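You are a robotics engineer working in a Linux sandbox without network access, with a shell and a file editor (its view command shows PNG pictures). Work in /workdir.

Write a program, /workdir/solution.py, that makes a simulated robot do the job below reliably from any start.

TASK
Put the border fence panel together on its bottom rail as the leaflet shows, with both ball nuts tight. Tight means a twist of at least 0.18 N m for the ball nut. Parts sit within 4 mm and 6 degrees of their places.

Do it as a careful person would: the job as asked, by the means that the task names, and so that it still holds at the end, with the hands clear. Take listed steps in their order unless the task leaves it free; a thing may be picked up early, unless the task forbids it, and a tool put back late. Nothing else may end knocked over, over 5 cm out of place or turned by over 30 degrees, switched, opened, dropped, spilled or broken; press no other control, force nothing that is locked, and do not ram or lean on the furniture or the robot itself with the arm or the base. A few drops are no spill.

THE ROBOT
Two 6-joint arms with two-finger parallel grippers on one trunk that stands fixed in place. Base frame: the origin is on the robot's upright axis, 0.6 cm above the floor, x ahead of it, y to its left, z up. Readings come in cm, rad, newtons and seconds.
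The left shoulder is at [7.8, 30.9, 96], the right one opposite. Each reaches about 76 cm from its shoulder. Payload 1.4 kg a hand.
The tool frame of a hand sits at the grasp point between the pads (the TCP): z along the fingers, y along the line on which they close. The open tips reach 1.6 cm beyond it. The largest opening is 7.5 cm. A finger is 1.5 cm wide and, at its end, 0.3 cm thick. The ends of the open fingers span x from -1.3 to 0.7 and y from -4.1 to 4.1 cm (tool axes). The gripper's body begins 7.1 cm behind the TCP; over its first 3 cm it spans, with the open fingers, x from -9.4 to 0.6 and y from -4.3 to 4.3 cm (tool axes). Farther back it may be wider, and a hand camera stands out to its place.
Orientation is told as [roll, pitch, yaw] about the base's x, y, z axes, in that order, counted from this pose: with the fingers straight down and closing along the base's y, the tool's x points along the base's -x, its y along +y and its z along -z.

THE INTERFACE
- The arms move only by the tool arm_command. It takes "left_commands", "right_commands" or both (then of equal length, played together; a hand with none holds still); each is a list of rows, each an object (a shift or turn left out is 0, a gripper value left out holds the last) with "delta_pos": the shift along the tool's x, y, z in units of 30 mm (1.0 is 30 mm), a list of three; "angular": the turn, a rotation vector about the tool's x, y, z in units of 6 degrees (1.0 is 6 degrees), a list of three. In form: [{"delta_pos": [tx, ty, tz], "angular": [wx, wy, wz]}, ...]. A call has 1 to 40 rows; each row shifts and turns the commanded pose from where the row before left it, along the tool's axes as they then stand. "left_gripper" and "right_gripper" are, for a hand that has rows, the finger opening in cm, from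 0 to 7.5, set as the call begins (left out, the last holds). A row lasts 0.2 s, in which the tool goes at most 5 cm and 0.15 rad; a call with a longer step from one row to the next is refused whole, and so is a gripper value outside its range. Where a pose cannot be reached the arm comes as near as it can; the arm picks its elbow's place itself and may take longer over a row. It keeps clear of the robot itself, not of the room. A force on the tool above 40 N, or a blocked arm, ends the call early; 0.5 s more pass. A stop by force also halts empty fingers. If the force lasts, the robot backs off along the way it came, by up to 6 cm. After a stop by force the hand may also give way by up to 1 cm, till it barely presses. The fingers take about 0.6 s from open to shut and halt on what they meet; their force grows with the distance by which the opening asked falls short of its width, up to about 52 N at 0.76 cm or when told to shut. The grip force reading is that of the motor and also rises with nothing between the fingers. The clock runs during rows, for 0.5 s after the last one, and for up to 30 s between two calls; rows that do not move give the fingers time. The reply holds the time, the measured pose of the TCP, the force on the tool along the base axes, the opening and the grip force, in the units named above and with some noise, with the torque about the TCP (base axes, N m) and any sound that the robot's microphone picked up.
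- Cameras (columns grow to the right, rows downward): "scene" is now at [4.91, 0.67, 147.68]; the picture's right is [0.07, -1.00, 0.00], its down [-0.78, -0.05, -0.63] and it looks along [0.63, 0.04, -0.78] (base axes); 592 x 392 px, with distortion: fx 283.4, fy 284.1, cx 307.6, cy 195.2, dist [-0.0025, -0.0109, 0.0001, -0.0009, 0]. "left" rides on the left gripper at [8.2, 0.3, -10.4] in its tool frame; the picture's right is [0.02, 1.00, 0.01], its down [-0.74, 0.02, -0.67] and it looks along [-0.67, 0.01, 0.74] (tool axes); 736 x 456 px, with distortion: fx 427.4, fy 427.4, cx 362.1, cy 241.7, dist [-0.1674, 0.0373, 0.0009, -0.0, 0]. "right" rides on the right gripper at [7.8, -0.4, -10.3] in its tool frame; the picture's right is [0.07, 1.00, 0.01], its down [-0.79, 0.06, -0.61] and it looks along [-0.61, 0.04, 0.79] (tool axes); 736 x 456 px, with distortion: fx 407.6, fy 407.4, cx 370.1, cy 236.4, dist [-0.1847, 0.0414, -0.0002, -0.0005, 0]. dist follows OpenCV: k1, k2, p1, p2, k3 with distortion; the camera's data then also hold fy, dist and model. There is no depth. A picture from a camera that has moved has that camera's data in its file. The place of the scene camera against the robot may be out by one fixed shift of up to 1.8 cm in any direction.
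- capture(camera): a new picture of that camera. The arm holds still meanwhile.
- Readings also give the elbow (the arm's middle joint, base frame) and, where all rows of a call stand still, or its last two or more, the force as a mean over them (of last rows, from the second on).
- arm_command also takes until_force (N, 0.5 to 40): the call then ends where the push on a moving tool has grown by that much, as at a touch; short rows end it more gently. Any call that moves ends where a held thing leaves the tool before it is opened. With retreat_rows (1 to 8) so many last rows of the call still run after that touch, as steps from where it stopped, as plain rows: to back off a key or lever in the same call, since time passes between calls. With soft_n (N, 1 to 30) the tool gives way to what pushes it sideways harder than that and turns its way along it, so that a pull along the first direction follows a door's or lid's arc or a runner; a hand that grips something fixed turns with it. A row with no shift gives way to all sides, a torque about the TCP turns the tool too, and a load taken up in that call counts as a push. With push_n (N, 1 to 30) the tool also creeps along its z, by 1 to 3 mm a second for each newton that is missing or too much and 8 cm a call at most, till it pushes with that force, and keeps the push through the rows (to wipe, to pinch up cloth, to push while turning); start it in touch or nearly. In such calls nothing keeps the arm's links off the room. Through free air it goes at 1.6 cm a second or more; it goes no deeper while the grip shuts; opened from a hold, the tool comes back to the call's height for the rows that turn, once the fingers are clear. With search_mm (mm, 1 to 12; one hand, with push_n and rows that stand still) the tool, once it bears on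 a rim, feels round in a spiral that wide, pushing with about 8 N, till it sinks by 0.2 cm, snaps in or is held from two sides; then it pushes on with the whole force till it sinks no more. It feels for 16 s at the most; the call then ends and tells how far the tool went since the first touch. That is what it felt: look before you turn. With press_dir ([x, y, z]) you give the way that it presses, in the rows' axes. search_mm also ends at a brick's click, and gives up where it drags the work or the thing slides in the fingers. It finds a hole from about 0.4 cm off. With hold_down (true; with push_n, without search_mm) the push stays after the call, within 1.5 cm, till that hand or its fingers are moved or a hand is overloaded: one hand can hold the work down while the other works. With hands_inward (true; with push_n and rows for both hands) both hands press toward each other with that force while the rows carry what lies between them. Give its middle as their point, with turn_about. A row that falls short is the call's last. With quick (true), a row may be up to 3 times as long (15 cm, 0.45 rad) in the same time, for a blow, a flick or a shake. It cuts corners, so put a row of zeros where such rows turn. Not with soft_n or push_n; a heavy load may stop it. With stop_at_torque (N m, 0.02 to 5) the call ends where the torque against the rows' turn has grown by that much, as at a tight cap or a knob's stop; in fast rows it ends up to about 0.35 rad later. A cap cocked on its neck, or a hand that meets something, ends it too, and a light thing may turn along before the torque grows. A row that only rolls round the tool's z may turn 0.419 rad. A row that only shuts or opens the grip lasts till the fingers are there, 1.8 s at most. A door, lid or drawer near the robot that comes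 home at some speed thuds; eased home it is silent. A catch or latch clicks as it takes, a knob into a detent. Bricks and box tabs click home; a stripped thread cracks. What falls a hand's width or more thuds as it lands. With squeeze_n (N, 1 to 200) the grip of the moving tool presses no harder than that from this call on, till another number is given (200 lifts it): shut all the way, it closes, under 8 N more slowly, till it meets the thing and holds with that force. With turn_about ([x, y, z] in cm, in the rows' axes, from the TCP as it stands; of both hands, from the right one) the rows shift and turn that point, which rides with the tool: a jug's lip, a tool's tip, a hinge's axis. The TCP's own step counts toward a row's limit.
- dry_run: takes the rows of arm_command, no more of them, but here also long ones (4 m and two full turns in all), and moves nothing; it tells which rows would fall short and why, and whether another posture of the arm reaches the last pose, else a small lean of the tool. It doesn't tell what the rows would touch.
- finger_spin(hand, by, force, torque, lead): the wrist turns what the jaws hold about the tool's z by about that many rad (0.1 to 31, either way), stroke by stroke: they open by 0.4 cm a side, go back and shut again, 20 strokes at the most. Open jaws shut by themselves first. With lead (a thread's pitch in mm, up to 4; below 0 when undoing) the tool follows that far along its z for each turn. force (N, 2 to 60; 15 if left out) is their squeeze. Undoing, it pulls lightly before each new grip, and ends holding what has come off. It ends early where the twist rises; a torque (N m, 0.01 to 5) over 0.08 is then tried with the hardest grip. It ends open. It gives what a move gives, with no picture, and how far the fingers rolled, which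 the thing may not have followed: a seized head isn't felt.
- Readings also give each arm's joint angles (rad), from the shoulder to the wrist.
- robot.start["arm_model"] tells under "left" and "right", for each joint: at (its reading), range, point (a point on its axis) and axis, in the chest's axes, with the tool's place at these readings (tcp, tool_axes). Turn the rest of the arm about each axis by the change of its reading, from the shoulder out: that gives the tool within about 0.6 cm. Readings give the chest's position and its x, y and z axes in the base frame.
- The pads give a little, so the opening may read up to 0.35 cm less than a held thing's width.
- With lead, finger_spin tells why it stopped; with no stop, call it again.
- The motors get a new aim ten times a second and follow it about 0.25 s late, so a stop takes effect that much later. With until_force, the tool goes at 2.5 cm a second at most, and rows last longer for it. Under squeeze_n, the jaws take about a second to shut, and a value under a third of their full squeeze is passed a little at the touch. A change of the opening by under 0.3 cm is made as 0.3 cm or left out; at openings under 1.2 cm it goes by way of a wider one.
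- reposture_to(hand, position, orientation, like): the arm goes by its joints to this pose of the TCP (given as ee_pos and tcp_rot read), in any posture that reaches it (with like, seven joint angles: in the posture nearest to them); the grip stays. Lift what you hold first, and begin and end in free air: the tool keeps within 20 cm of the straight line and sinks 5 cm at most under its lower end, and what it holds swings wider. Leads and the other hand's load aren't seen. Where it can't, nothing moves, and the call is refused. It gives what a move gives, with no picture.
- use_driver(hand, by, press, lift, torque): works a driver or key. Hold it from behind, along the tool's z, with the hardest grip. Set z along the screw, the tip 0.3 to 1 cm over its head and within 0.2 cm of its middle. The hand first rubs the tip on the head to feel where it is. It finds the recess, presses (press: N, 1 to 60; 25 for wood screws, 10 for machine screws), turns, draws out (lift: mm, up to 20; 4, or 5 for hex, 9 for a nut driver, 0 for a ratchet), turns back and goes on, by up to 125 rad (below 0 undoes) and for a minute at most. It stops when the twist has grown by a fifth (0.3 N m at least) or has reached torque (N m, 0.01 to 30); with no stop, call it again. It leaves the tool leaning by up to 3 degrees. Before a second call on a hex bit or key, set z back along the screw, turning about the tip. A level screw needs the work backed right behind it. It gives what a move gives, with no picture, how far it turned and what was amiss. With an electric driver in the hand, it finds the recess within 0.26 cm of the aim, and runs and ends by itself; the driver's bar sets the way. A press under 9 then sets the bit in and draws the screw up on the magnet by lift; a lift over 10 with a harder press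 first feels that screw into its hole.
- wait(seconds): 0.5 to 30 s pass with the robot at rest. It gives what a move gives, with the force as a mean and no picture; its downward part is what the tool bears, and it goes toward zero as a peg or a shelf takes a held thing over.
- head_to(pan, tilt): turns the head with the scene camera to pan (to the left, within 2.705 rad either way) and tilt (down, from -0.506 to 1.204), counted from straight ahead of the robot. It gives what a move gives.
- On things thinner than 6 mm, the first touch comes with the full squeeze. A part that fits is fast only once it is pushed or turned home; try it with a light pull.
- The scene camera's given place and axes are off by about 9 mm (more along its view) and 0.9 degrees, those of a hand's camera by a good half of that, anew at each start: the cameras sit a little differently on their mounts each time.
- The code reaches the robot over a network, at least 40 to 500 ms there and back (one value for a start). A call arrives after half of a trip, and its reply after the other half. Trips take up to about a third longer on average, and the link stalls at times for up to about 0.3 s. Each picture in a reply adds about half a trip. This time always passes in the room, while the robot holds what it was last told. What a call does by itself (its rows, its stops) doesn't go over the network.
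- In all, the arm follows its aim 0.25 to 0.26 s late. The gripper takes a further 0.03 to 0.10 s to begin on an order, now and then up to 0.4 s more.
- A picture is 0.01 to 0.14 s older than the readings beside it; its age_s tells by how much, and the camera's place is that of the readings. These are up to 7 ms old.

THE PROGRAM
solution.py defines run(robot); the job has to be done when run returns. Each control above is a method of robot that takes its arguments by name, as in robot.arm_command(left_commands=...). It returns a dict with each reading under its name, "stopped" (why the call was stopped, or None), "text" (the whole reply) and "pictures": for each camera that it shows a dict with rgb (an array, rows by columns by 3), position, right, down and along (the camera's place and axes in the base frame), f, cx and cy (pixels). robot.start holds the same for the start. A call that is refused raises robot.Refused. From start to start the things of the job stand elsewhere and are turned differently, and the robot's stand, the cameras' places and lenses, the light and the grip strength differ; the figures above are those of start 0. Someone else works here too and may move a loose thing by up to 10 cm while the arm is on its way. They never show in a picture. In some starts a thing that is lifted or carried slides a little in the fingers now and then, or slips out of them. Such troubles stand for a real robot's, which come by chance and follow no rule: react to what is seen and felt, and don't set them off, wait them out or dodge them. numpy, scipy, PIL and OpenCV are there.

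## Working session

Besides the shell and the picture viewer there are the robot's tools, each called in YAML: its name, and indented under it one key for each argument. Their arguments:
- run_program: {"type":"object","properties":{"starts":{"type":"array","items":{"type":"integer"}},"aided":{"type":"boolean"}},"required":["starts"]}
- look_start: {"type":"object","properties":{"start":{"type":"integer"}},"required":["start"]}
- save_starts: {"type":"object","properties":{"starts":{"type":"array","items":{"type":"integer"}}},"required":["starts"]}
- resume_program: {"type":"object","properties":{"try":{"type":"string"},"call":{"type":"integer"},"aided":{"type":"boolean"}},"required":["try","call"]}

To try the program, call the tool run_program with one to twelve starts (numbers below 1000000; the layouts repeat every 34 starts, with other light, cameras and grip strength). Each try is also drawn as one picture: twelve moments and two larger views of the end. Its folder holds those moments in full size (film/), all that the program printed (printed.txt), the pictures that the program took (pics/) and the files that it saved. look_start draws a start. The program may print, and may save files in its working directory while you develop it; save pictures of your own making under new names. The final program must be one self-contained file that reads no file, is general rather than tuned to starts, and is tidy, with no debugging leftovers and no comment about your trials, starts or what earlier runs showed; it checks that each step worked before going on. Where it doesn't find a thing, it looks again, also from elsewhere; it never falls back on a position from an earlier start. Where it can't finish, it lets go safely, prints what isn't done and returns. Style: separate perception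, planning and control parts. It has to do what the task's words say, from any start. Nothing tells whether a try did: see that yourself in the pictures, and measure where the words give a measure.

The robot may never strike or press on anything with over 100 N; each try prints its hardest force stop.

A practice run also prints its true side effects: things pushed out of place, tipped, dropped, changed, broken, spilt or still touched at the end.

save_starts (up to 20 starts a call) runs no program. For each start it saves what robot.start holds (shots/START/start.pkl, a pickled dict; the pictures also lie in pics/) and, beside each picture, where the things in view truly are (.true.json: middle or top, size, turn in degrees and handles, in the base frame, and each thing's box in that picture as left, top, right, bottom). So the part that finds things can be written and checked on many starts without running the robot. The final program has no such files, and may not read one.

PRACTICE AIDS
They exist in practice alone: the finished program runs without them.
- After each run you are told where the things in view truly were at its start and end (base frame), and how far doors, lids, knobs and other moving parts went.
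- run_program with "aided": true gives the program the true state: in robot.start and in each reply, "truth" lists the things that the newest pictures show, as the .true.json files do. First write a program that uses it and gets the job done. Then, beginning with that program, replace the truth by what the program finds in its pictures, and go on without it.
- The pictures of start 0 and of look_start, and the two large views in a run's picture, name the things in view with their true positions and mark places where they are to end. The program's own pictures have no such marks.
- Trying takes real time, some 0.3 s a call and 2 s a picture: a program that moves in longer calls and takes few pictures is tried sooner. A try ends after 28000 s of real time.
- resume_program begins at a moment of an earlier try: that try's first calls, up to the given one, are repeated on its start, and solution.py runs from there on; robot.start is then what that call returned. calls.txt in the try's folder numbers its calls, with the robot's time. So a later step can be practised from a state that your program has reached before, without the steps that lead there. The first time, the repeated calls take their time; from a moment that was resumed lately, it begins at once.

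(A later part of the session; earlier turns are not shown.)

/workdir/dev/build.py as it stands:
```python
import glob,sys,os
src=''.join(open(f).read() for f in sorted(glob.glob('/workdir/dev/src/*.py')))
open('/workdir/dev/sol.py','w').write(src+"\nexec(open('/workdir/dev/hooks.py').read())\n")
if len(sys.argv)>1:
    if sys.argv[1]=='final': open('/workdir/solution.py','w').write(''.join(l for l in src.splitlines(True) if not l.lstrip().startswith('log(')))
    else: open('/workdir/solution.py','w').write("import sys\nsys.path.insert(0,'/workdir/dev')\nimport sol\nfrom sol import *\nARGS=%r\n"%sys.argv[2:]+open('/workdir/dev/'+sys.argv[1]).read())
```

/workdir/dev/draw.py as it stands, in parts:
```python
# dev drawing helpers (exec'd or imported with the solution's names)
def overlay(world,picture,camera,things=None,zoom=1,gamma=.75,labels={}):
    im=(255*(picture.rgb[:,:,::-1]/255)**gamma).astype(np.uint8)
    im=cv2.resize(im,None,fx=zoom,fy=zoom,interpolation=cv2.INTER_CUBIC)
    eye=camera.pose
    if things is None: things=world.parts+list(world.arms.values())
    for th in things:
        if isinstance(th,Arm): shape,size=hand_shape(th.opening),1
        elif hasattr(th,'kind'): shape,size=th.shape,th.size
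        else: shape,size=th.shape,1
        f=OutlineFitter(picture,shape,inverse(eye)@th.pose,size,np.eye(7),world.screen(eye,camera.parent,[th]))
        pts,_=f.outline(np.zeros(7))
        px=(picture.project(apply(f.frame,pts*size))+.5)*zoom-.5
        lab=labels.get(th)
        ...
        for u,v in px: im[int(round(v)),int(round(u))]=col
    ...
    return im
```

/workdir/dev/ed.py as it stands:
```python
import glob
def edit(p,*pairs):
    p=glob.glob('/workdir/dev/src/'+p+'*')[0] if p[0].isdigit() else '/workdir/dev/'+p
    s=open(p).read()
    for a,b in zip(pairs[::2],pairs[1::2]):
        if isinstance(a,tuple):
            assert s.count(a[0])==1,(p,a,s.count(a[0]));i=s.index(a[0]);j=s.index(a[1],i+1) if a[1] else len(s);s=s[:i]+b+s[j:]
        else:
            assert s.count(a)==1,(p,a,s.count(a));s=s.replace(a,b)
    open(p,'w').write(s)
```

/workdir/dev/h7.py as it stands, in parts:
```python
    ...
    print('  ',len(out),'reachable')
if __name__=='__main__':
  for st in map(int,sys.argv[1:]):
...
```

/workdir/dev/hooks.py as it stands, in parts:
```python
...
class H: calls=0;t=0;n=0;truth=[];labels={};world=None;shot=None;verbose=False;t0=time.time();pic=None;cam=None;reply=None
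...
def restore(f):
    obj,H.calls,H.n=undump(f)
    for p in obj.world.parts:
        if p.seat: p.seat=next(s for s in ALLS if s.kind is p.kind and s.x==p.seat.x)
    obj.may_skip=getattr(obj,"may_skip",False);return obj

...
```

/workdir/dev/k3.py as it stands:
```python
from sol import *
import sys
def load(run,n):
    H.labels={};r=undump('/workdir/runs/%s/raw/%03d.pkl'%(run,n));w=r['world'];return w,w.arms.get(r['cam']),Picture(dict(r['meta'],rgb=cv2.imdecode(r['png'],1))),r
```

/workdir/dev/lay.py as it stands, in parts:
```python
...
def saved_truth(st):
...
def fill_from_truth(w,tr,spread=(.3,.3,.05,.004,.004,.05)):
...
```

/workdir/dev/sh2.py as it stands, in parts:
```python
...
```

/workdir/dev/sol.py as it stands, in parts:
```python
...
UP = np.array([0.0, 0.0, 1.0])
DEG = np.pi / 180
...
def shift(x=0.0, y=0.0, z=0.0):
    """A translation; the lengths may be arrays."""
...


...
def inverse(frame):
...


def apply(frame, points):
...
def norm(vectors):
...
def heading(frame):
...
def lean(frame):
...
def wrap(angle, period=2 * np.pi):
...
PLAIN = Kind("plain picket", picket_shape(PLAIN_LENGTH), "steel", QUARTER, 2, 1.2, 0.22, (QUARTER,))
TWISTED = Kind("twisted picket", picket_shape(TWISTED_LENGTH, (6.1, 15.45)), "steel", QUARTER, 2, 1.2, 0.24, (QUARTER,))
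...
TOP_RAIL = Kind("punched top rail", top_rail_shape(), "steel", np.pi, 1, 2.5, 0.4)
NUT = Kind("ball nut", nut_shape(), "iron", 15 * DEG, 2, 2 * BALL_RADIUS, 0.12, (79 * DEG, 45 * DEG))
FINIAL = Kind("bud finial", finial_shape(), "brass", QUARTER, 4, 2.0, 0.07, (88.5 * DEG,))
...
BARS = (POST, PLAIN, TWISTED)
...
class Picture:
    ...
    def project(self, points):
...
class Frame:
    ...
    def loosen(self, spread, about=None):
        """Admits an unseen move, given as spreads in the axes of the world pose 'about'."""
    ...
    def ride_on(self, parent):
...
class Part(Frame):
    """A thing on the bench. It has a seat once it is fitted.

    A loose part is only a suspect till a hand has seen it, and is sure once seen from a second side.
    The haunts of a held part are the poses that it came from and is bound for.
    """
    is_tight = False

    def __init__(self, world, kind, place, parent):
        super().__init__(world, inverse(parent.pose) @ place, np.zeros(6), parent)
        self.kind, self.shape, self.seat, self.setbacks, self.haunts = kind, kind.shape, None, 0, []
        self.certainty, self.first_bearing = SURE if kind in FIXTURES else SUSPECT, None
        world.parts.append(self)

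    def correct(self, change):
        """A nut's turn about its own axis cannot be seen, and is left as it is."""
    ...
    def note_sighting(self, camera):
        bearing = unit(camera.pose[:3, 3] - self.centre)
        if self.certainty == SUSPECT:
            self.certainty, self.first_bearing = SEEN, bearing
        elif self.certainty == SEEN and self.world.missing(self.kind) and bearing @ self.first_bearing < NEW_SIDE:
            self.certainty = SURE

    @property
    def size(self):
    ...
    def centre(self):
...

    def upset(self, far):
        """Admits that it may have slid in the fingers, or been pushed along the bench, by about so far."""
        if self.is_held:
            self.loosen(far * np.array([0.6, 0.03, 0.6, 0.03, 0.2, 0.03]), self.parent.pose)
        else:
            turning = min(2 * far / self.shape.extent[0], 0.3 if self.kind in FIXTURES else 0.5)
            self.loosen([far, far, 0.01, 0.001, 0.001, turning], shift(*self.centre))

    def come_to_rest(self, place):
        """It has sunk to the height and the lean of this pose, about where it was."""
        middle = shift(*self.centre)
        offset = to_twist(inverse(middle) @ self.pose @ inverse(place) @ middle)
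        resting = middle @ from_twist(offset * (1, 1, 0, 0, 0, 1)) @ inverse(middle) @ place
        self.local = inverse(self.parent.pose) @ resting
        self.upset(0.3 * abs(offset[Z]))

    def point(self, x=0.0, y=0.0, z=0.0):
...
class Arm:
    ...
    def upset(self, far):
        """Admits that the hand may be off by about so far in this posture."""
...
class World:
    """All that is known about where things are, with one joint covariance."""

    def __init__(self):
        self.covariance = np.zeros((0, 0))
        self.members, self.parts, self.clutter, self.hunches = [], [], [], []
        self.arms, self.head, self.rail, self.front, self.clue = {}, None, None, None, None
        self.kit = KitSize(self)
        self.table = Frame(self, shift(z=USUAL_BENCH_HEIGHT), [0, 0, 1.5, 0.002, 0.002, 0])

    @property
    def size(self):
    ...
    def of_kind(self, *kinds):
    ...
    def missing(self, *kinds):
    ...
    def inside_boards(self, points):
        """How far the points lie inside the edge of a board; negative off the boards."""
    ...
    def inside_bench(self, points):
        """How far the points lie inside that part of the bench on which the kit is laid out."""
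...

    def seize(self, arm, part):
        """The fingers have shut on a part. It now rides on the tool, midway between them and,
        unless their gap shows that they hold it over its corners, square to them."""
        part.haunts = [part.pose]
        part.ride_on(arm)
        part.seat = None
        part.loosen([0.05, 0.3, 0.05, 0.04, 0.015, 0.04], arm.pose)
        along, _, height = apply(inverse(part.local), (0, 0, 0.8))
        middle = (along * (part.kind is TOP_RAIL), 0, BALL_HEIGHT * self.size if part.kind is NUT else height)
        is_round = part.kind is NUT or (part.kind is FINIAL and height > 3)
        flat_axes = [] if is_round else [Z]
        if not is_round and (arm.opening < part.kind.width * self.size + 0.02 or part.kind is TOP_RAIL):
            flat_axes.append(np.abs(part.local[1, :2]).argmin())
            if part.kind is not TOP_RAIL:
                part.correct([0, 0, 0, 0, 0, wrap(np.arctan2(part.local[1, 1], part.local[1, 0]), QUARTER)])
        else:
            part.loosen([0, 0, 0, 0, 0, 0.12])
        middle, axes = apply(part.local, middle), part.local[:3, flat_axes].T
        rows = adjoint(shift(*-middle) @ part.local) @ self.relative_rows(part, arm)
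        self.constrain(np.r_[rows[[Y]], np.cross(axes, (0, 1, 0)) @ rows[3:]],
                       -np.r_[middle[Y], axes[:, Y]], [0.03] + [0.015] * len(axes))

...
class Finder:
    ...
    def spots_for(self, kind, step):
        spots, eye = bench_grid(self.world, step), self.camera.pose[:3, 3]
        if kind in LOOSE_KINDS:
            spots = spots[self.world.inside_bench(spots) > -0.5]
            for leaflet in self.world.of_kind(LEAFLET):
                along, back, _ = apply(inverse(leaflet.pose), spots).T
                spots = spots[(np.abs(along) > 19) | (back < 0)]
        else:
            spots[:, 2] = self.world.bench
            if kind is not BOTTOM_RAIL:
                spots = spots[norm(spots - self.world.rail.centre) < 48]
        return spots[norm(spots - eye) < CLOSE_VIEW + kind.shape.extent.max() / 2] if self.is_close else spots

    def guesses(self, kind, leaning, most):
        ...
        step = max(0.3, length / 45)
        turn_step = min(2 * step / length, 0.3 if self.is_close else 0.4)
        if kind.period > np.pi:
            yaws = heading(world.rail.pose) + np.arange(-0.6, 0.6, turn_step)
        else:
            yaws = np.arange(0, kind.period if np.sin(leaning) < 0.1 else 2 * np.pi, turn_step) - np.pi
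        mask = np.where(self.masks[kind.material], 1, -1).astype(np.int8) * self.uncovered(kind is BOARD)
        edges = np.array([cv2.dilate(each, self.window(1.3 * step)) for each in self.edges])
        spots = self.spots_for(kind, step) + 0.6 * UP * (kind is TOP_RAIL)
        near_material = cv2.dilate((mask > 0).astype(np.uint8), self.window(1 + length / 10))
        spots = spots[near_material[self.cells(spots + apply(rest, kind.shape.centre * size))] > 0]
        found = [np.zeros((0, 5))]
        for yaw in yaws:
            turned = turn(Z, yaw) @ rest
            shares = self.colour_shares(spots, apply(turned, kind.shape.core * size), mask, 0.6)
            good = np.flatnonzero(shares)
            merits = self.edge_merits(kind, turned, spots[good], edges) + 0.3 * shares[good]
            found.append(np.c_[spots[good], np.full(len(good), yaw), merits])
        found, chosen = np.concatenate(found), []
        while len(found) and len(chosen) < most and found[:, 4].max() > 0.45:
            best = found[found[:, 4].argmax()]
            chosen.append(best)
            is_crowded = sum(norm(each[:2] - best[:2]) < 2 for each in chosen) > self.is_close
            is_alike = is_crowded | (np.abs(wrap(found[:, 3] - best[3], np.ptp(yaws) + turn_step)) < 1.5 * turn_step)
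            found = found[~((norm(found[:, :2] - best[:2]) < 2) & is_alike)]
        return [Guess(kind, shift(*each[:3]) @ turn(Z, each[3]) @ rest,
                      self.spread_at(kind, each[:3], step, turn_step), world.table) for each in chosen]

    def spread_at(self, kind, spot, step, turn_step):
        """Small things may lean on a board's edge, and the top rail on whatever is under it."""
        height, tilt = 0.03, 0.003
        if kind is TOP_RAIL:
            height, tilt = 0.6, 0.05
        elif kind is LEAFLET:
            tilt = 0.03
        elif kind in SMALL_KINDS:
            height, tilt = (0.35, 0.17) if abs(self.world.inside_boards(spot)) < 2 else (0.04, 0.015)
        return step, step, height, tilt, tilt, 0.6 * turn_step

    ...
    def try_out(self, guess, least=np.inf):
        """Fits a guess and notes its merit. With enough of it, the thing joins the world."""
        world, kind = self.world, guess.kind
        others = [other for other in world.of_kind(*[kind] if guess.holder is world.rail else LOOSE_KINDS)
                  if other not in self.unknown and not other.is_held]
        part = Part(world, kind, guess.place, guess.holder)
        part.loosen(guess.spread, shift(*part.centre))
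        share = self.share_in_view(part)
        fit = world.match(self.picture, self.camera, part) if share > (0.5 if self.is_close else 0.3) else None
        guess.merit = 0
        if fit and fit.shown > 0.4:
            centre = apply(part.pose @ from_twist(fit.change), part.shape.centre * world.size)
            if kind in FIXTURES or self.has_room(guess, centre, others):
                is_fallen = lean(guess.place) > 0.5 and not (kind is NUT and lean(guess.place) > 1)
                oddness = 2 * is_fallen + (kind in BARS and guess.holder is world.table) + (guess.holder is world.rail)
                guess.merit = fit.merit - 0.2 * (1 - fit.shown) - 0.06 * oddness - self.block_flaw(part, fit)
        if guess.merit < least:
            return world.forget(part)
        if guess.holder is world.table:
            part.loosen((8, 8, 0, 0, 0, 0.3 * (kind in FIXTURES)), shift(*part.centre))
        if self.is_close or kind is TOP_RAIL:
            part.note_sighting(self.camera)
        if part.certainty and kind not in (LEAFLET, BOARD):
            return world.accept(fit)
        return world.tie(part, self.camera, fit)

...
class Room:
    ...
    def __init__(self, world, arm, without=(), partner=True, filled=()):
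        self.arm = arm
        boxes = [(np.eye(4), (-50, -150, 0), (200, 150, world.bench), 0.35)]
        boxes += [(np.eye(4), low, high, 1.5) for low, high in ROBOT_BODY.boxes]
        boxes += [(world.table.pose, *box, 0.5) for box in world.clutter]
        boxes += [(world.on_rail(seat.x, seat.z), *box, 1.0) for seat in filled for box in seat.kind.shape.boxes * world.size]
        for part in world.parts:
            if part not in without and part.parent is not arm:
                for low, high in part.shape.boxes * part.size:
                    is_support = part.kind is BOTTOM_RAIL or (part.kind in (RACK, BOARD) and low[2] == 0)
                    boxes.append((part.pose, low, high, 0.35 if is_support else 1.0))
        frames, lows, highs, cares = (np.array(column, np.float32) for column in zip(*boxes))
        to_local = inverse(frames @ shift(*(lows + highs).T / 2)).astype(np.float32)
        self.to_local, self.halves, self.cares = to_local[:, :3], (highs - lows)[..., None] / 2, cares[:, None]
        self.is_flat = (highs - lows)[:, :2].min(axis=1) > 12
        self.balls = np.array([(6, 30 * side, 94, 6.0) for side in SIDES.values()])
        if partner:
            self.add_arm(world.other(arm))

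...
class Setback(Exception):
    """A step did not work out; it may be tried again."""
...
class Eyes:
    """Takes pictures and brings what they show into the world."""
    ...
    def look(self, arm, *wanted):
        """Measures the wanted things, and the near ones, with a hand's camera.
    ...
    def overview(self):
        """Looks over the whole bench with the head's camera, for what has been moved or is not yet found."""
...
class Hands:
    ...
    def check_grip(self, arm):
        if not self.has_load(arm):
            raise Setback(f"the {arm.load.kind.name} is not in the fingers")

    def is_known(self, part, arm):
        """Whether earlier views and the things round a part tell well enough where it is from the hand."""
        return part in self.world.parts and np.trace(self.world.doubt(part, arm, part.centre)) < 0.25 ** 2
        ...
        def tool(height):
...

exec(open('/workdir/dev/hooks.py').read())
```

```bash
cd /workdir/dev; ./R 044_start7 0 112 "CHECK|settle" 170 | cut -c1-190 | awk 'NR<=30'; cat src/55_views.py | sed -n '/class Search/,$p' | head -60
```

```text
[5 14] pic 0 scene  bo:0.98/1 !le:0.82/10 ba:0.73/7 !bo:0.87/2 !po:0.77/2 !po:0.75/1 !tw:0.98/1 !pl:0.85/1 !tw:0.99/1 !tw:0.92/4 pu:0.84/17 !fi:0.89/0 !fi:0.88/0 !fi:0.80
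[7 22] pic 1 left d0.00/2.73 hand:0.74/3
[10 29] pic 2 left d1.60/2.15 bo:0.92/4 hand:0.92/3
[13 33] pic 3 left d0.97/0.60 bo:0.97/9 hand:0.82/1
[16 37] pic 4 left d0.19/0.37 bo:0.97/4 hand:0.97/2
[19 45] pic 5 right d0.00/2.06 hand:0.82/3
[22 51] pic 6 right d0.58/1.07 bo:0.95/2 hand:0.96/3
[25 56] pic 7 right d0.25/0.34 bo:0.99/5 hand:0.94/2
[28 60] pic 8 right d0.05/0.27 bo:0.94/3 hand:0.97/2
[30 66] pic 9 scene  !bo:0.97/2 !ba:0.89/2 !bo:0.99/1 !pu:0.83/14 !po:0.76/2 !po:0.77/1 !tw:0.97/1 !pl:0.93/1 !tw:0.99/1 !pl:0.91/0 !fi:0.93/0 !fi:0.90/0 !fi:0.87/0 !fi:0
[33 78] pic 10 right d0.13/0.35 bo:1.00/2 pu:0.94/0 fi:0.96/0 fi:0.96/0 fi:0.93/1 nu:0.98/1
[36 92] pic 11 left d0.22/0.37 bo:0.80/2 !ba:0.50/2
[37 92] pic 12 scene  !bo:0.97/2 !ba:0.88/2 !bo:0.94/1 po:0.81/11 pl:0.84/2 tw:0.90/8 tw:0.81/4
[40 103] pic 13 left d0.13/0.25 bo:0.98/1 !ba:0.69/3 po:0.96/5 pl:0.97/5 tw:0.91/3 tw:0.93/10 po:0.88/8 sh:0.87/6
[43 114] pic 14 right d0.10/0.27 bo:0.96/2 pu:0.99/0 fi:0.99/4 fi:0.94/1 nu:1.00/1 sh:0.95/9
[46 126] pic 15 left d0.15/0.28 ba:0.95/7 sh:0.99/28 sh:0.79/10
[49 136] pic 16 left d0.02/0.33 sh:0.82/1
[52 148] pic 17 right d0.07/0.18 pu:0.99/5 fi:0.97/3 fi:0.94/6 fi:0.90/1 nu:1.00/1 fi:0.88/3
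[55 162] pic 18 left d0.03/0.15 bo:0.94/1 ba:0.91/11 po:0.88/0 pl:0.95/8 tw:0.75/2 tw:0.83/2 po:0.90/2 sh:0.80/7
[58 170] pic 19 right d0.05/0.14 bo:0.96/2 pu:0.88/1 fi:0.92/0 fi:0.99/3 nu:0.98/2 sh:0.99/11
[61 181] pic 20 left d0.07/0.17 ba:0.92/7 po:0.96/2 tw:0.90/11 sh:0.95/11 sh:0.87/7
[64 191] pic 21 left d0.11/0.21 !ba:0.67/6 tw:0.99/3 sh:0.90/2
[67 204] pic 22 right d0.07/0.17 bo:0.96/4 pu:0.92/3 fi:0.72/2
[70 220] pic 23 right d0.10/0.17 bo:0.92/3
[73 233] pic 24 right d0.05/0.13 bo:1.00/1 pl:0.93/0 po:0.83/7 sh:1.00/7
[76 242] pic 25 left d0.04/0.16 pl:0.94/3
[79 246] pic 26 right d0.07/0.13 bo:1.00/1 ba:0.90/4 pu:0.89/1 pl:0.85/1 sh:1.00/8
[82 253] pic 27 right d0.04/0.16 pu:0.97/1 fi:0.96/0
[85 260] pic 28 left d0.07/0.17 pl:0.86/5 sh:0.78/7
[88 268] pic 29 right d0.11/0.12 bo:1.00/4 pu:0.97/5 nu:1.00/1
class Search:
    """Chooses views that show the suspects, and the spots of the bench that no hand has looked at."""

    def __init__(self, world, scene, clue=None):
        self.world, self.spots = world, bench_grid(world, 2.5) + UP
        self.spots = self.spots[world.inside_bench(self.spots) > 1]
        self.spots = self.spots[Room(world, None, world.suspects, False).gaps(self.spots + 0.5 * UP, 1.2, 1) > 0]
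        self.weights = np.where(world.in_view(scene, world.head.pose, None, self.spots), 0.05, 1.0)
        middle, reach = (world.rail.centre, 40) if clue is None else (clue, 18)
        self.weights *= np.exp(-0.5 * (norm((self.spots - middle)[:, :2]) / reach) ** 2)
        self.weights *= apply(inverse(world.rail.pose), self.spots)[:, 1] < 28
        self.urgency = {}

    def _shown(self, arm, eye):
        in_view = self.world.in_view(arm.lens, eye, arm, self.spots)
        return in_view & (norm(self.spots - eye[:3, 3]) < CLOSE_VIEW - 3)

    def _merit(self, arm, joints):
        world, eye = self.world, arm.links(joints)[6] @ arm.camera.local
        merit = self.weights @ self._shown(arm, eye)
        for part, urgency in self.urgency.items():
            way = eye[:3, 3] - part.centre
            nearness = np.clip((CLOSE_VIEW - norm(way)) / 10, 0, 1)
            if nearness and (part.certainty == SUSPECT or unit(way) @ part.first_bearing < NEW_SIDE - 0.01):
                merit += urgency * nearness * world.share_in_view(arm.lens, eye, arm, part) ** 3
        return merit / (1 + 0.002 * norm((joints - arm.joints) * JOINT_LEVERS))

    def next_views(self):
        """An arm and its view points, the best first, for the place that is most in need of a look."""
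        self.urgency = {part: self.urgency.get(part, 30.0) for part in self.world.unsure}
        nearby = cdist(self.spots, self.spots) < 8
        best = (nearby @ self.weights).argmax()
        suspect = max(self.urgency, key=self.urgency.get, default=None)
        target = suspect.centre if suspect and self.urgency[suspect] > nearby[best] @ self.weights else self.spots[best]
        arm = self.world.nearest_arm(target)
        views = view_points(self.world, arm, target, (20, 38), 30, lambda way: way[:, 2] > 0.45)
        views = sorted(views, key=lambda joints: -self._merit(arm, joints))
        self.weights[norm(self.spots - target) < 8] *= 0.5
        for part in self.urgency:
            self.urgency[part] *= 0.5 if norm(part.centre - target) < 1 else 1
        return arm, views

    def note_view(self, arm):
        self.weights[self._shown(arm, arm.camera.pose)] *= 0.15
```

```bash
cd /workdir/dev; python3 sh2.py 3 620 044_start7:9o 044_start7:12o 044_start7:13o 044_start7:18o 044_start7:20o 044_start7:21o
```

```text
(no output)
```

View /workdir/tmp/a.png

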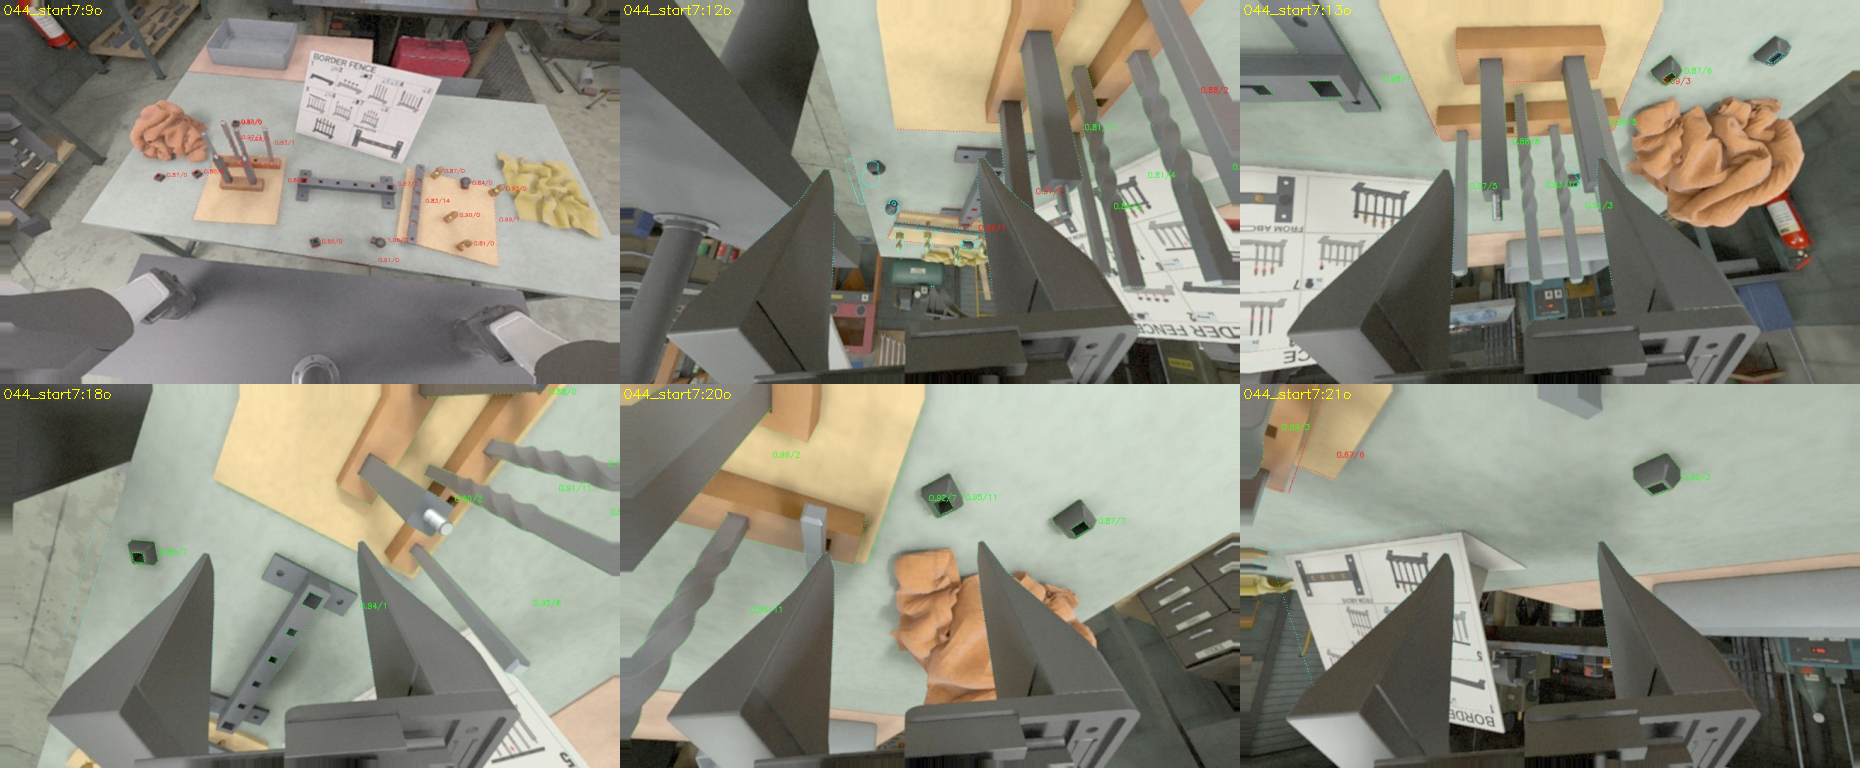

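```bash
cd /workdir/dev; export OMP_NUM_THREADS=1; python3 - <<'E'
from k3 import *
last=None
for n in range(9,57):
    w,a,pic,r=load('044_start7',n);s=[(p.kind.name[:2],p.centre.round().astype(int).tolist(),p.certainty) for p in w.of_kind(PLAIN,TWISTED)]
    t=sorted((a,c) for a,b,c in s)
    if t!=last or r['cam']=='scene': print(n,r['cam'],s)
    last=t
E
```

```text
9 scene [('tw', [53, 30, 87], 0), ('pl', [53, 19, 86], 0), ('tw', [50, 26, 86], 0), ('tw', [47, 34, 86], 0)]
10 right [('tw', [53, 30, 86], 0), ('pl', [53, 19, 86], 0), ('tw', [51, 26, 86], 0), ('pl', [21, -5, 76], 0)]
12 scene [('tw', [53, 30, 86], 0), ('pl', [53, 19, 86], 0), ('tw', [51, 26, 86], 0), ('pl', [21, -5, 76], 0)]
13 left [('pl', [21, -5, 76], 0), ('pl', [53, 19, 85], 1), ('tw', [53, 30, 86], 1), ('tw', [51, 26, 86], 1)]
14 right [('pl', [21, -5, 76], 0), ('pl', [53, 19, 85], 2), ('tw', [53, 30, 86], 2), ('tw', [50, 26, 86], 2)]
30 scene [('pl', [53, 19, 85], 2), ('tw', [52, 30, 86], 2), ('tw', [50, 26, 86], 2)]
36 scene [('pl', [53, 19, 85], 2), ('tw', [53, 30, 86], 2), ('tw', [50, 26, 86], 2)]
37 right [('pl', [53, 19, 85], 2), ('tw', [53, 30, 86], 2), ('tw', [50, 26, 86], 2), ('pl', [21, -13, 76], 0)]
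38 scene [('pl', [53, 19, 85], 2), ('tw', [53, 30, 86], 2), ('tw', [50, 26, 86], 2)]
39 left [('pl', [53, 19, 85], 2), ('tw', [53, 30, 86], 2), ('tw', [50, 26, 86], 2), ('pl', [21, -14, 76], 0)]
41 left [('pl', [53, 19, 85], 2), ('tw', [53, 30, 86], 2), ('tw', [50, 26, 86], 2)]
43 scene [('pl', [53, 19, 85], 2), ('tw', [53, 30, 86], 2), ('tw', [50, 26, 86], 2)]
44 left [('pl', [53, 19, 85], 2), ('tw', [53, 30, 86], 2), ('tw', [50, 26, 86], 2), ('pl', [19, -49, 76], 0)]
48 scene [('pl', [53, 19, 85], 2), ('tw', [53, 30, 86], 2), ('tw', [50, 26, 86], 2), ('pl', [19, -49, 76], 0)]
54 scene [('pl', [53, 19, 85], 2), ('tw', [53, 30, 86], 2), ('tw', [50, 26, 86], 2), ('pl', [20, -34, 76], 0)]
56 scene [('pl', [53, 19, 85], 2), ('tw', [53, 30, 86], 2), ('tw', [50, 26, 86], 2), ('pl', [20, -36, 76], 0)]
```

```bash
cd /workdir/dev; sed -n '1,/class Search/p' src/55_views.py; grep -n "^RACK_\|RACK_DEPTH =" src/10_model.py
```

```text
# =============================================================================
# Planning: where to look from
# =============================================================================

@dataclass
class Mate:
    """A point on a carried part, and the point on another part that it has to meet."""
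    part: Part
    point: tuple
    base: Part
    base_point: tuple

    @property
    def here(self):
        return self.part.point(*self.point)

    @property
    def there(self):
        return self.base.point(*self.base_point)

    @property
    def doubt(self):
        """How ill known the sideways gap between the two points is."""
        covariance = self.part.world.doubt(self.part, self.base, self.here)
        return np.sqrt(np.linalg.eigvalsh(covariance[:2, :2])[-1])


def stages_of(world, part, seat, place):
    """The groups of mates that a part meets, one after the other, on its way down to this pose."""
    def tops(*kinds):
        bases = [base for base in world.of_kind(*kinds) if base.seat and (seat.kind is TOP_RAIL or base.seat.x == seat.x)]
        return [Mate(part, (round(place[:3, 0] @ world.rail.pose[:3, 0]) * (base.seat.x - seat.x), 0, 0),
                     base, (0, 0, base.shape.extent[2])) for base in bases]

    into_rail = [Mate(part, (0, 0, 0), world.rail, (seat.x, 0, RAIL_TOP))]
    stages = {SHOE: [into_rail], PLAIN: [tops(SHOE), into_rail], TWISTED: [tops(SHOE), into_rail], POST: [into_rail],
              TOP_RAIL: [tops(TWISTED), tops(PLAIN), tops(POST)], NUT: [tops(POST)], FINIAL: [tops(PLAIN, TWISTED)]}
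    return [mates for mates in stages[seat.kind] if mates]


def view_points(world, arm, target, distances, count=40, bearing=None):
    """Free joint angles, the handiest first, at which the arm's camera looks past its fingers at a point."""
    random, tries, room = np.random.default_rng(), 6000, Room(world, arm)
    if world.other(arm).load:
        room.add_arm(world.other(arm), lowered=5)
    rays = unit(np.c_[random.uniform(-0.55, 0.55, tries), random.uniform(-0.36, -0.05, tries), np.ones(tries)])
    in_camera = rays * random.uniform(*distances, (tries, 1))
    fingers = Screen([(inverse(arm.camera.local), hand_shape(FULL_OPENING).slabs, 1.0)])
    in_tool = apply(arm.camera.local, in_camera[~fingers.hides(in_camera)])
    yaws, tilts, rolls = random.uniform((-2.6, -0.5, -0.3), (2.6, 1.3, 0.3), (len(in_tool), 3)).T
    tools = shift(*target) @ tool_axes(yaws, tilts) @ turn(Z, rolls) @ shift(*-in_tool.T)
    joints, to_eyes = arm.solve(tools), (tools @ arm.camera.local)[:, :3, 3] - target
    usable = (arm.joint_room(joints) > 0.08) & (np.abs(joints[:, 4]) < 1.15)
    if bearing is not None:
        usable &= bearing(unit(to_eyes))
    usable[usable] = room.gaps(tools[usable, :3, 3], 3.0) > TRAVEL_MARGIN
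    usable[usable] = ~world.screen(shift(*target), None, [arm, *world.parts]).hides(to_eyes[usable])
    joints = joints[usable][:5 * count]
    if len(joints):
        joints = joints[room.ease(joints, FULL_OPENING, travelling=True) > 1.05][:count]
    return joints[np.argsort(norm((joints - arm.joints) * JOINT_LEVERS))]


def sight(world, arm, joints, part, about):
    """Information that a picture would give on a part's twist, in world axes about a point."""
    eye = arm.links(joints)[6] @ arm.camera.local
    seen = inverse(eye) @ part.pose
    information = OutlineFitter(arm.lens, part.shape, seen, world.size, np.eye(7),
                                world.screen(eye, arm, [part])).promise()
    information = np.linalg.solve(np.eye(6) + information @ fit_floor(seen, part.shape)[:6, :6], information)
    carry = adjoint(inverse(part.pose) @ shift(*about))
    return carry.T @ information @ carry


def views_of_mate(world, arm, mate):
    """Joint angles from which a picture tells much about a mate's gap, the best first."""
    rows = adjoint(shift(*-mate.here) @ mate.part.pose) @ world.relative_rows(mate.part, mate.base)
    known = np.linalg.inv(rows @ world.covariance @ rows.T + np.diag(np.square([0.05] * 3 + [0.001] * 3)))
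    steady = np.diag(1 / np.square([0.2] * 3 + [0.004] * 3))

    def drawback(joints):
        of_part, of_base = (sight(world, arm, joints, each, mate.here) for each in (mate.part, mate.base))
        gained = of_part - of_part @ np.linalg.solve(of_part + of_base + steady, of_part)
        doubt = np.sqrt(np.trace(np.linalg.inv(known + gained)[:2, :2]))
        return doubt * (1 + 0.002 * norm((joints - arm.joints) * JOINT_LEVERS))

    target = (mate.here + mate.there) / 2
    return sorted(view_points(world, arm, target, (16, 40), bearing=lambda way: way[:, 2] > 0.15), key=drawback)


def views_of_part(world, arm, part, distances, bearing=None):
    """Joint angles from which the arm's camera sees a part, the best first."""

    def drawback(joints):
        seen = np.trace(sight(world, arm, joints, part, part.centre)[:3, :3])
        return -np.sqrt(seen) / (1 + 0.004 * norm((joints - arm.joints) * JOINT_LEVERS))

    return sorted(view_points(world, arm, part.centre, distances, 20, bearing), key=drawback)


class Search:
278:RACK_FLOOR, RACK_TOP, RACK_DEPTH = 1.2, 3.9, 9.5
279:RACK_POSTS, RACK_PICKETS = (-4.0, 4.0), (-8.7, -2.9, 2.9, 8.7)
```

```bash
cd /workdir/dev; python3 - <<'E'
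from ed import edit
edit('55',
'''    """Chooses views that show the suspects, and the spots of the bench that no hand has looked at."""
''','''    """Chooses views that show the suspects, and the spots of the bench that no hand has looked at.
    Beside the rack's empty holes a picket may stand, hidden from the head; such spots count only if seen up to its top."""
''',
"""        self.urgency = {}

    def _shown(self, arm, eye):
        in_view = self.world.in_view(arm.lens, eye, arm, self.spots)
        return in_view & (norm""",
"""        row = [world.of_kind(RACK)[0].point(x, RACK_DEPTH + y, 6) for x in RACK_PICKETS for y in (-3, 3)]
        self.is_tall = np.arange(len(self.spots) + len(row)) >= len(self.spots)
        self.spots, self.weights = np.r_[self.spots, row], np.r_[self.weights, [15.0] * len(row)]
        self.urgency = {}

    def _shown(self, arm, eye):
        feet, tops = (self.world.in_view(arm.lens, eye, arm, self.spots + np.outer(self.is_tall, UP * up)) for up in (0, 16))
        return feet & tops & (norm""",
"""        self.urgency = {part: self.urgency.get(part, 30.0) for part in self.world.unsure}
""",
"""        self.urgency = {part: self.urgency.get(part, 30.0) for part in self.world.unsure}
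        self.weights[self.is_tall] *= self.world.missing(PLAIN, TWISTED) > 0
        for picket in self.world.of_kind(PLAIN, TWISTED):
            self.weights[self.is_tall & (norm((self.spots - picket.centre)[:, :2]) < 4.5)] *= picket.certainty < SURE
""")
edit('50',
"""        for part in world.parts:
            if part not in without and""",
"""        if arm and not world.has_seen_pickets:
            boxes += [(rack.pose, (-11, RACK_DEPTH - 4, 0), (11, RACK_DEPTH + 4, 22), 1.0) for rack in world.of_kind(RACK)]
        for part in world.parts:
            if part not in without and""",
"""    Each box has a factor on the margin that it needs.\"\"\"""",
"""    Each box has a factor on the margin that it needs. Till all pickets have been seen, their whole row is shunned.\"\"\"""")
edit('30',
"""            self.certainty = SURE
""","""            self.certainty = SURE
            self.world.has_seen_pickets |= not self.world.missing(PLAIN, TWISTED)
""",
'''    """All that is known about where things are, with one joint covariance."""
''','''    """All that is known about where things are, with one joint covariance."""
    has_seen_pickets = False
''',
('    def upset(self, far):\n        """Admits that it may have slid','    def come_to_rest'),
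'''    def upset(self, far):
        """Admits that it may have slid in the fingers, or been pushed along the bench, by about so far.
        A small part may also turn in the fingers, or lean on the edge of a board."""
        is_small = self.kind in SMALL_KINDS
        if self.is_held:
            self.loosen(far * np.array([0.6, 0.03, 0.6, 0.03, 0.2, 0.03]), self.parent.pose)
            self.loosen([0, 0, 0, 0, 0, 0.25 * far * is_small])
        else:
            tipping = 0.25 * far * (is_small and self.is_loose and abs(self.world.inside_boards(self.centre)) < 2.5)
            turning = min(2 * far / self.shape.extent[0], 0.3 if self.kind in FIXTURES else 0.5)
            self.loosen([far, far, 0.01 + tipping, 0.001 + tipping, 0.001 + tipping, turning], shift(*self.centre))

''',
('    def seize(self, arm, part):','        part.loosen([0.05, 0.3'),
'''    def seize(self, arm, part):
        """The fingers have shut on a part, which now rides on the tool."""
        part.haunts, part.seat = [part.pose], None
        part.ride_on(arm)
        self.clamp(arm, part)

    def clamp(self, arm, part):
        """A held part is midway between the fingers and, unless their gap shows that they hold it over its corners,
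        square to them."""
        part.clamped_at = arm.opening
''',
"    is_tight = False\n","    is_tight, clamped_at = False, 0.0\n")
edit('70',
"""            raise Setback(f"the {arm.load.kind.name} is not in the fingers")
""","""            raise Setback(f"the {arm.load.kind.name} is not in the fingers")
        if arm.opening < arm.load.clamped_at - 0.12:
            self.world.clamp(arm, arm.load)
""")
edit('10',"(79 * DEG, 45 * DEG)","(79 * DEG, 45 * DEG, 107 * DEG)")
edit('40',
"is_fallen = lean(guess.place) > 0.5 and not (kind is NUT and lean(guess.place) > 1)",
"is_fallen = lean(guess.place) > 0.5 and not (kind is NUT and 1 < lean(guess.place) < QUARTER)",
"spots = spots[self.world.inside_bench(spots) > -0.5]","spots = spots[self.world.inside_bench(spots) > (2.5 if kind in BARS else -0.5)]")
edit('hooks.py','obj.may_skip=getattr(obj,"may_skip",False);','obj.may_skip=getattr(obj,"may_skip",False);obj.world.has_seen_pickets=True;')
E
grep -n "def world_of" -A3 lay.py | cut -c1-200; ./R 044_start7 369 481 "CHECK|settle" 130 | cut -c1-150 | awk 'NR<=44'
```

```text
30:def world_of(st):
31-    s=pickle.load(open(f'/workdir/shots/{st}/start.pkl','rb'));w=World()
32-    for h in SIDES: w.arms[h]=Arm(w,h,s,s['pictures'][h])
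33-    fill_from_truth(w,saved_truth(st));return w
[369 904] PUT twisted picket (2.8, np.float64(0.57)) true [ 2.81  0.   11.99] yaw 0 tilt 0 | believed [ 2.8   0.   11.95] yaw -0.2
[369 904] pic 84 left d0.03/0.26 tw:0.87/2 pu:0.99/3 pl:0.97/1 tw:0.84/1
[369 904] CHECKPOINT  real 1418s
[370 904] pic 85 scene  !bo:0.93/2 !bo:0.99/1 !pu:0.83/16 !fi:0.89/0 !fi:0.86/0 !fi:0.89/0 !nu:0.78/0 !fi:0.77/0 !nu:1.00/0 !pl:0.
[373 917] pic 86 scene  !bo:0.96/6 !ba:0.71/1 !bo:0.94/5 !pu:0.85/16 !fi:0.86/0 !fi:0.87/0 !fi:0.88/0 !nu:0.76/0 !po:0.91/2 !po:0.
[376 926] pic 87 left d0.13/0.21 bo:0.98/2 !ba:0.62/13 pl:0.98/1 po:0.97/4 sh:0.71/5
[379 931] pic 88 left d0.10/0.16 bo:0.96/2 pl:0.92/2 tw:0.82/3 tw:0.77/1 sh:0.81/5
[381 937] pic 89 scene  !bo:0.97/4 !ba:0.75/1 !bo:0.95/6 !pu:0.84/15 !fi:0.85/0 !fi:0.87/0 !fi:0.88/0 !nu:0.76/0 !po:0.91/2 !po:0.
[384 947] pic 90 right d0.04/0.14 bo:0.99/1 pu:0.97/3 tw:0.79/4 nu:0.96/1 !sh:0.23/0
[386 958] pic 91 scene  !bo:0.96/4 !ba:0.75/1 !bo:0.93/2 !pu:0.83/14 !fi:0.87/0 !fi:0.86/0 !fi:0.88/0 !nu:0.75/0 !po:0.90/2 !po:0.
[389 965] pic 92 right d0.05/0.11 bo:1.00/2 pu:0.97/0 fi:0.93/1
[392 973] pic 93 right d0.06/0.15 bo:0.96/1 pu:0.97/1 nu:0.93/0 sh:0.92/1
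[395 987] pic 94 right d0.03/0.12 bo:0.96/2 pu:0.98/3 fi:0.95/0 nu:0.91/3 tw:0.84/2
[398 995] pic 95 right d0.07/0.11 bo:1.00/1 pl:0.97/0 fi:0.98/2 nu:1.00/0
[401 1003] pic 96 right d0.03/0.15 pu:0.99/3 fi:0.96/1 tw:0.90/2
[404 1011] pic 97 right d0.08/0.11 bo:0.93/1 pu:0.96/4 nu:1.00/1
[407 1020] pic 98 left d0.01/0.15 ba:0.96/0
[410 1028] pic 99 right d0.04/0.14 bo:0.93/1 pl:0.79/0 tw:0.83/6 tw:0.85/1 !sh:0.23/0 sh:0.89/12
[413 1037] pic 100 right d0.02/0.10 bo:1.00/0 pu:0.94/1 !fi:0.66/1 fi:0.94/2 nu:0.91/8 fi:0.92/1
[416 1044] pic 101 left d0.04/0.16 bo:0.93/2 ba:0.84/3 pl:0.97/1 tw:0.88/4 !sh:0.67/5
[419 1051] pic 102 left d0.06/0.14 bo:1.00/1 ba:0.86/12
[422 1058] pic 103 right d0.04/0.14 pu:1.00/0 fi:0.95/0
[425 1064] pic 104 right d0.05/0.11 bo:0.98/1 !pl:0.63/5 pl:0.97/0 fi:0.97/1 nu:1.00/1 sh:0.79/1
[428 1075] pic 105 left d0.04/0.14 bo:0.96/1 pl:0.64/2 pu:0.99/3 fi:0.78/1 tw:0.84/5 nu:0.83/5 !sh:0.62/2
[428 1075] CHECKPOINT  real 1594s
[429 1075] pic 106 scene  !bo:0.95/2 !bo:0.97/1 !fi:0.83/0 !fi:0.76/0 !nu:1.00/0 !pl:0.82/2
[432 1091] pic 107 scene  !bo:0.96/4 !ba:0.77/2 !bo:1.00/2 !pu:0.84/15 !fi:0.87/0 !fi:0.87/0 !fi:0.88/0 !nu:0.75/0 !po:0.92/2 !po:
[435 1098] pic 108 right d0.05/0.11 bo:0.99/3 pu:0.94/2 nu:1.00/1 !sh:0.45/1
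[438 1106] pic 109 right d0.05/0.14 bo:0.94/1 pu:0.98/1 tw:0.89/1 sh:0.84/1 !sh:0.26/1 sh:0.83/3
[441 1117] pic 110 right d0.05/0.15 bo:1.00/2 tw:0.82/3
[444 1128] pic 111 right d0.05/0.12 bo:0.87/0 ba:0.95/7 po:0.96/7 nu:0.94/2
[447 1136] pic 112 right d0.04/0.14 pu:1.00/3 fi:0.94/1 tw:0.82/0
[450 1147] pic 113 right d0.04/0.12 bo:0.98/1 ba:0.86/2
[453 1156] pic 114 left d0.06/0.14 ba:0.80/2
[456 1165] pic 115 right d0.03/0.14 bo:1.00/0 pu:0.98/3 fi:0.99/1 nu:1.00/0
[459 1174] pic 116 right d0.03/0.10 bo:0.84/1 fi:0.98/1 fi:0.92/0 nu:0.99/0
[462 1182] pic 117 left d0.04/0.14 bo:0.98/1 !ba:0.68/9 pl:0.92/2 tw:0.72/3 sh:0.83/3
[465 1190] pic 118 left d0.04/0.13 bo:1.00/1 ba:0.83/14 po:0.94/10
[468 1198] pic 119 right d0.02/0.13 bo:0.99/0 pu:0.98/1 fi:0.89/2 fi:0.85/1 nu:0.98/1
[471 1205] pic 120 left d0.03/0.13 bo:0.93/2 pl:0.90/0 sh:0.91/1 sh:0.81/0
[474 1218] pic 121 right d0.03/0.12 bo:0.90/1 ba:0.91/14 po:0.81/6 sh:0.78/5
[477 1234] pic 122 right d0.01/0.11 fi:0.91/1 fi:0.99/1
[480 1240] pic 123 right d0.04/0.10 bo:0.98/1 pl:0.57/6 fi:0.79/1 fi:1.00/2 nu:0.99/0
[480 1240] CHECKPOINT  real 1778s
```

```bash
cd /workdir/dev; export OMP_NUM_THREADS=1; python3 - <<'E'
from ed import edit
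edit('lay.py',"fill_from_truth(w,saved_truth(st));return w","fill_from_truth(w,saved_truth(st));w.has_seen_pickets=True;return w")
edit('40',
"""        spots = self.spots_for(kind, step) + 0.6 * UP * (kind is TOP_RAIL)
""","""        is_propped = kind is TOP_RAIL or (kind in BARS and leaning > 0)
        spots = self.spots_for(kind, step) + 0.6 * UP * is_propped
""",
"self.spread_at(kind, each[:3], step, turn_step), world.table)","self.spread_at(kind, each[:3], step, turn_step, is_propped), world.table)",
'''    def spread_at(self, kind, spot, step, turn_step):
        """Small things may lean on a board's edge, and the top rail on whatever is under it."""
        height, tilt = 0.03, 0.003
        if kind is TOP_RAIL:
            height, tilt = 0.6, 0.05
''','''    def spread_at(self, kind, spot, step, turn_step, is_propped):
        """Small things may lean on a board's edge, and long things that lie on whatever is under them."""
        height, tilt = 0.03, 0.003
        if is_propped:
            height, tilt = (0.6, 0.05) if kind is TOP_RAIL else (1.0, 0.12)
''')
E
python3 build.py; cat > m3.py <<'E'
# replay single pictures through Eyes: m3.py run kindword n..
from k3 import *
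class D: 
    def rest(s,a): pass
def replay(run,n,w=None,want=None):
    w0,a,pic,r=load(run,n);w=w0;w.has_seen_pickets=True
    e=Eyes(None,w,D());e.capture=lambda name:pic;e.follow_fixtures=lambda s:False
    if a: seen=e.look(a,*(want(w) if want else []))
    else: seen=e.overview()
    return w,r,seen
if __name__=='__main__':
  for n in map(int,sys.argv[3:]):
    t=time.time();w,r,seen=replay(sys.argv[1],n,want=(lambda w:[p for p in w.parts if sys.argv[2][:-1] in p.kind.name and not p.seat and p.certainty]) if sys.argv[2][-1]=='!' else None);k=sys.argv[2].rstrip('!')
    print(n,r['cam'],'%.1fs'%(time.time()-t),[(p.centre.round(1).tolist(),int(lean(p.pose)/DEG),int(wrap(heading(p.pose),p.kind.period)/DEG),p.certainty,H.labels.get(p,(0,0))[1]) for p in w.parts if k in p.kind.name and not p.seat],[(t['centre'],t['tilt'],t['yaw']) for t in r['truth'] if k in t['name'] and t['tilt']>2])
E
python3 m3.py 044_start7 plain 56 58 60 85 86 89 91 98 102 114; python3 m3.py 044_start9 'nut!' 117 120 121 122 125 127 129 132;  python3 m3.py 044_start38 'finial!' 180 181 182
```

```text
56 scene 2.5s [([53.0, 19.2, 85.4], 0, 2, 2, '0.94/1')] [([57.7, 36.2, 78.2], 107, 94.0)]
58 scene 2.6s [([53.0, 19.2, 85.4], 0, 2, 2, '0.97/1')] [([60.3, 36.5, 77.8], 104, 94.0)]
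60 scene 2.5s [([53.0, 19.2, 85.4], 0, 2, 2, '0.96/1')] [([62.7, 36.7, 77.5], 102, 94.0)]
85 scene 0.2s [([42.1, 14.3, 75.6], 89, 9, 1, '0.73/0'), ([78.4, 10.8, 84.4], 0, -21, 1, 0)] [([63.5, 36.8, 76.1], 93, 94.0)]
86 scene 0.2s [([42.1, 14.3, 75.6], 89, 9, 1, '0.58/5'), ([78.4, 10.8, 84.4], 0, -21, 1, 0)] [([63.5, 36.8, 76.1], 93, 94.0)]
89 scene 2.6s [([63.2, 36.7, 76.2], 90, 5, 0, '0.85/3')] [([63.5, 36.8, 76.1], 93, 94.0)]
91 scene 2.4s [([63.3, 36.7, 76.2], 90, 5, 0, '0.84/3')] [([63.5, 36.8, 76.1], 93, 94.0)]
98 left 2.2s [([20.9, -14.0, 75.6], 89, 39, 0, 0)] [([63.5, 36.8, 76.1], 93, 94.0)]
102 left 2.5s [([20.9, -14.1, 75.6], 89, 4, 0, 0)] [([63.5, 36.8, 76.1], 93, 94.0)]
114 left 2.5s [([21.5, -5.3, 75.6], 90, 18, 0, 0)] [([63.5, 36.8, 76.1], 93, 94.0)]
117 right 5.4s [([64.6, -36.6, 74.9], 74, 4, 1, '0.71/3')] []
120 right 4.1s [([61.5, -37.0, 76.7], 45, 5, 0, 0), ([63.8, -37.4, 74.9], 91, 0, 1, '0.83/3')] []
121 right 0.3s [([63.9, -37.5, 75.0], 97, -3, 2, '0.89/3')] []
122 right 0.2s [([63.7, -37.3, 75.1], 109, 6, 2, '0.72/5')] []
125 right 2.5s [([63.7, -37.4, 75.3], 110, 0, 1, '0.92/3')] []
127 right 0.3s [([63.7, -37.4, 75.1], 108, 2, 2, '0.79/4')] []
129 right 0.2s [([63.7, -37.3, 75.1], 107, 2, 2, '0.73/1')] []
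132 right 0.2s [([63.7, -37.4, 75.1], 108, 2, 2, '0.79/3')] []
180 right 0.2s [([25.7, -29.5, 80.7], 0, 33, 2, '0.78/1')] []
181 right 0.4s [([41.4, 5.9, 98.5], 0, 24, 2, '0.56/4')] [([41.5, 6.1, 98.4], 6, 144.0)]
182 right 0.3s [([41.6, 6.2, 98.1], 5, -35, 2, '0.79/8')] [([41.6, 6.4, 98.0], 7, 144.0)]
```

```bash
cd /workdir/dev; export OMP_NUM_THREADS=1; cat > m4.py <<'E'
# crops of replayed overlays: m4.py run kindword n..
from m3 import *
ims=[];k=sys.argv[2]
for n in map(int,sys.argv[3:]):
    w,r,seen=replay(sys.argv[1],n,want=lambda w:[p for p in w.parts if k in p.kind.name and not p.seat and p.certainty])
    ps=[p for p in w.parts if k in p.kind.name and not p.seat];p=max(ps,key=lambda p:p.certainty)
    im=overlay(w,H.pic,H.cam,labels={},zoom=3);c=(H.pic.project(apply(inverse(H.cam.pose),p.centre))*3).astype(int)
    im=np.pad(im,((200,200),(200,200),(0,0)))[c[1]:c[1]+400,c[0]:c[0]+400];ims.append(im)
cv2.imwrite('/workdir/tmp/a.png',np.hstack(ims))
E
python3 m4.py 044_start9 nut 117 122 129 132
```

```text
(no output)
```

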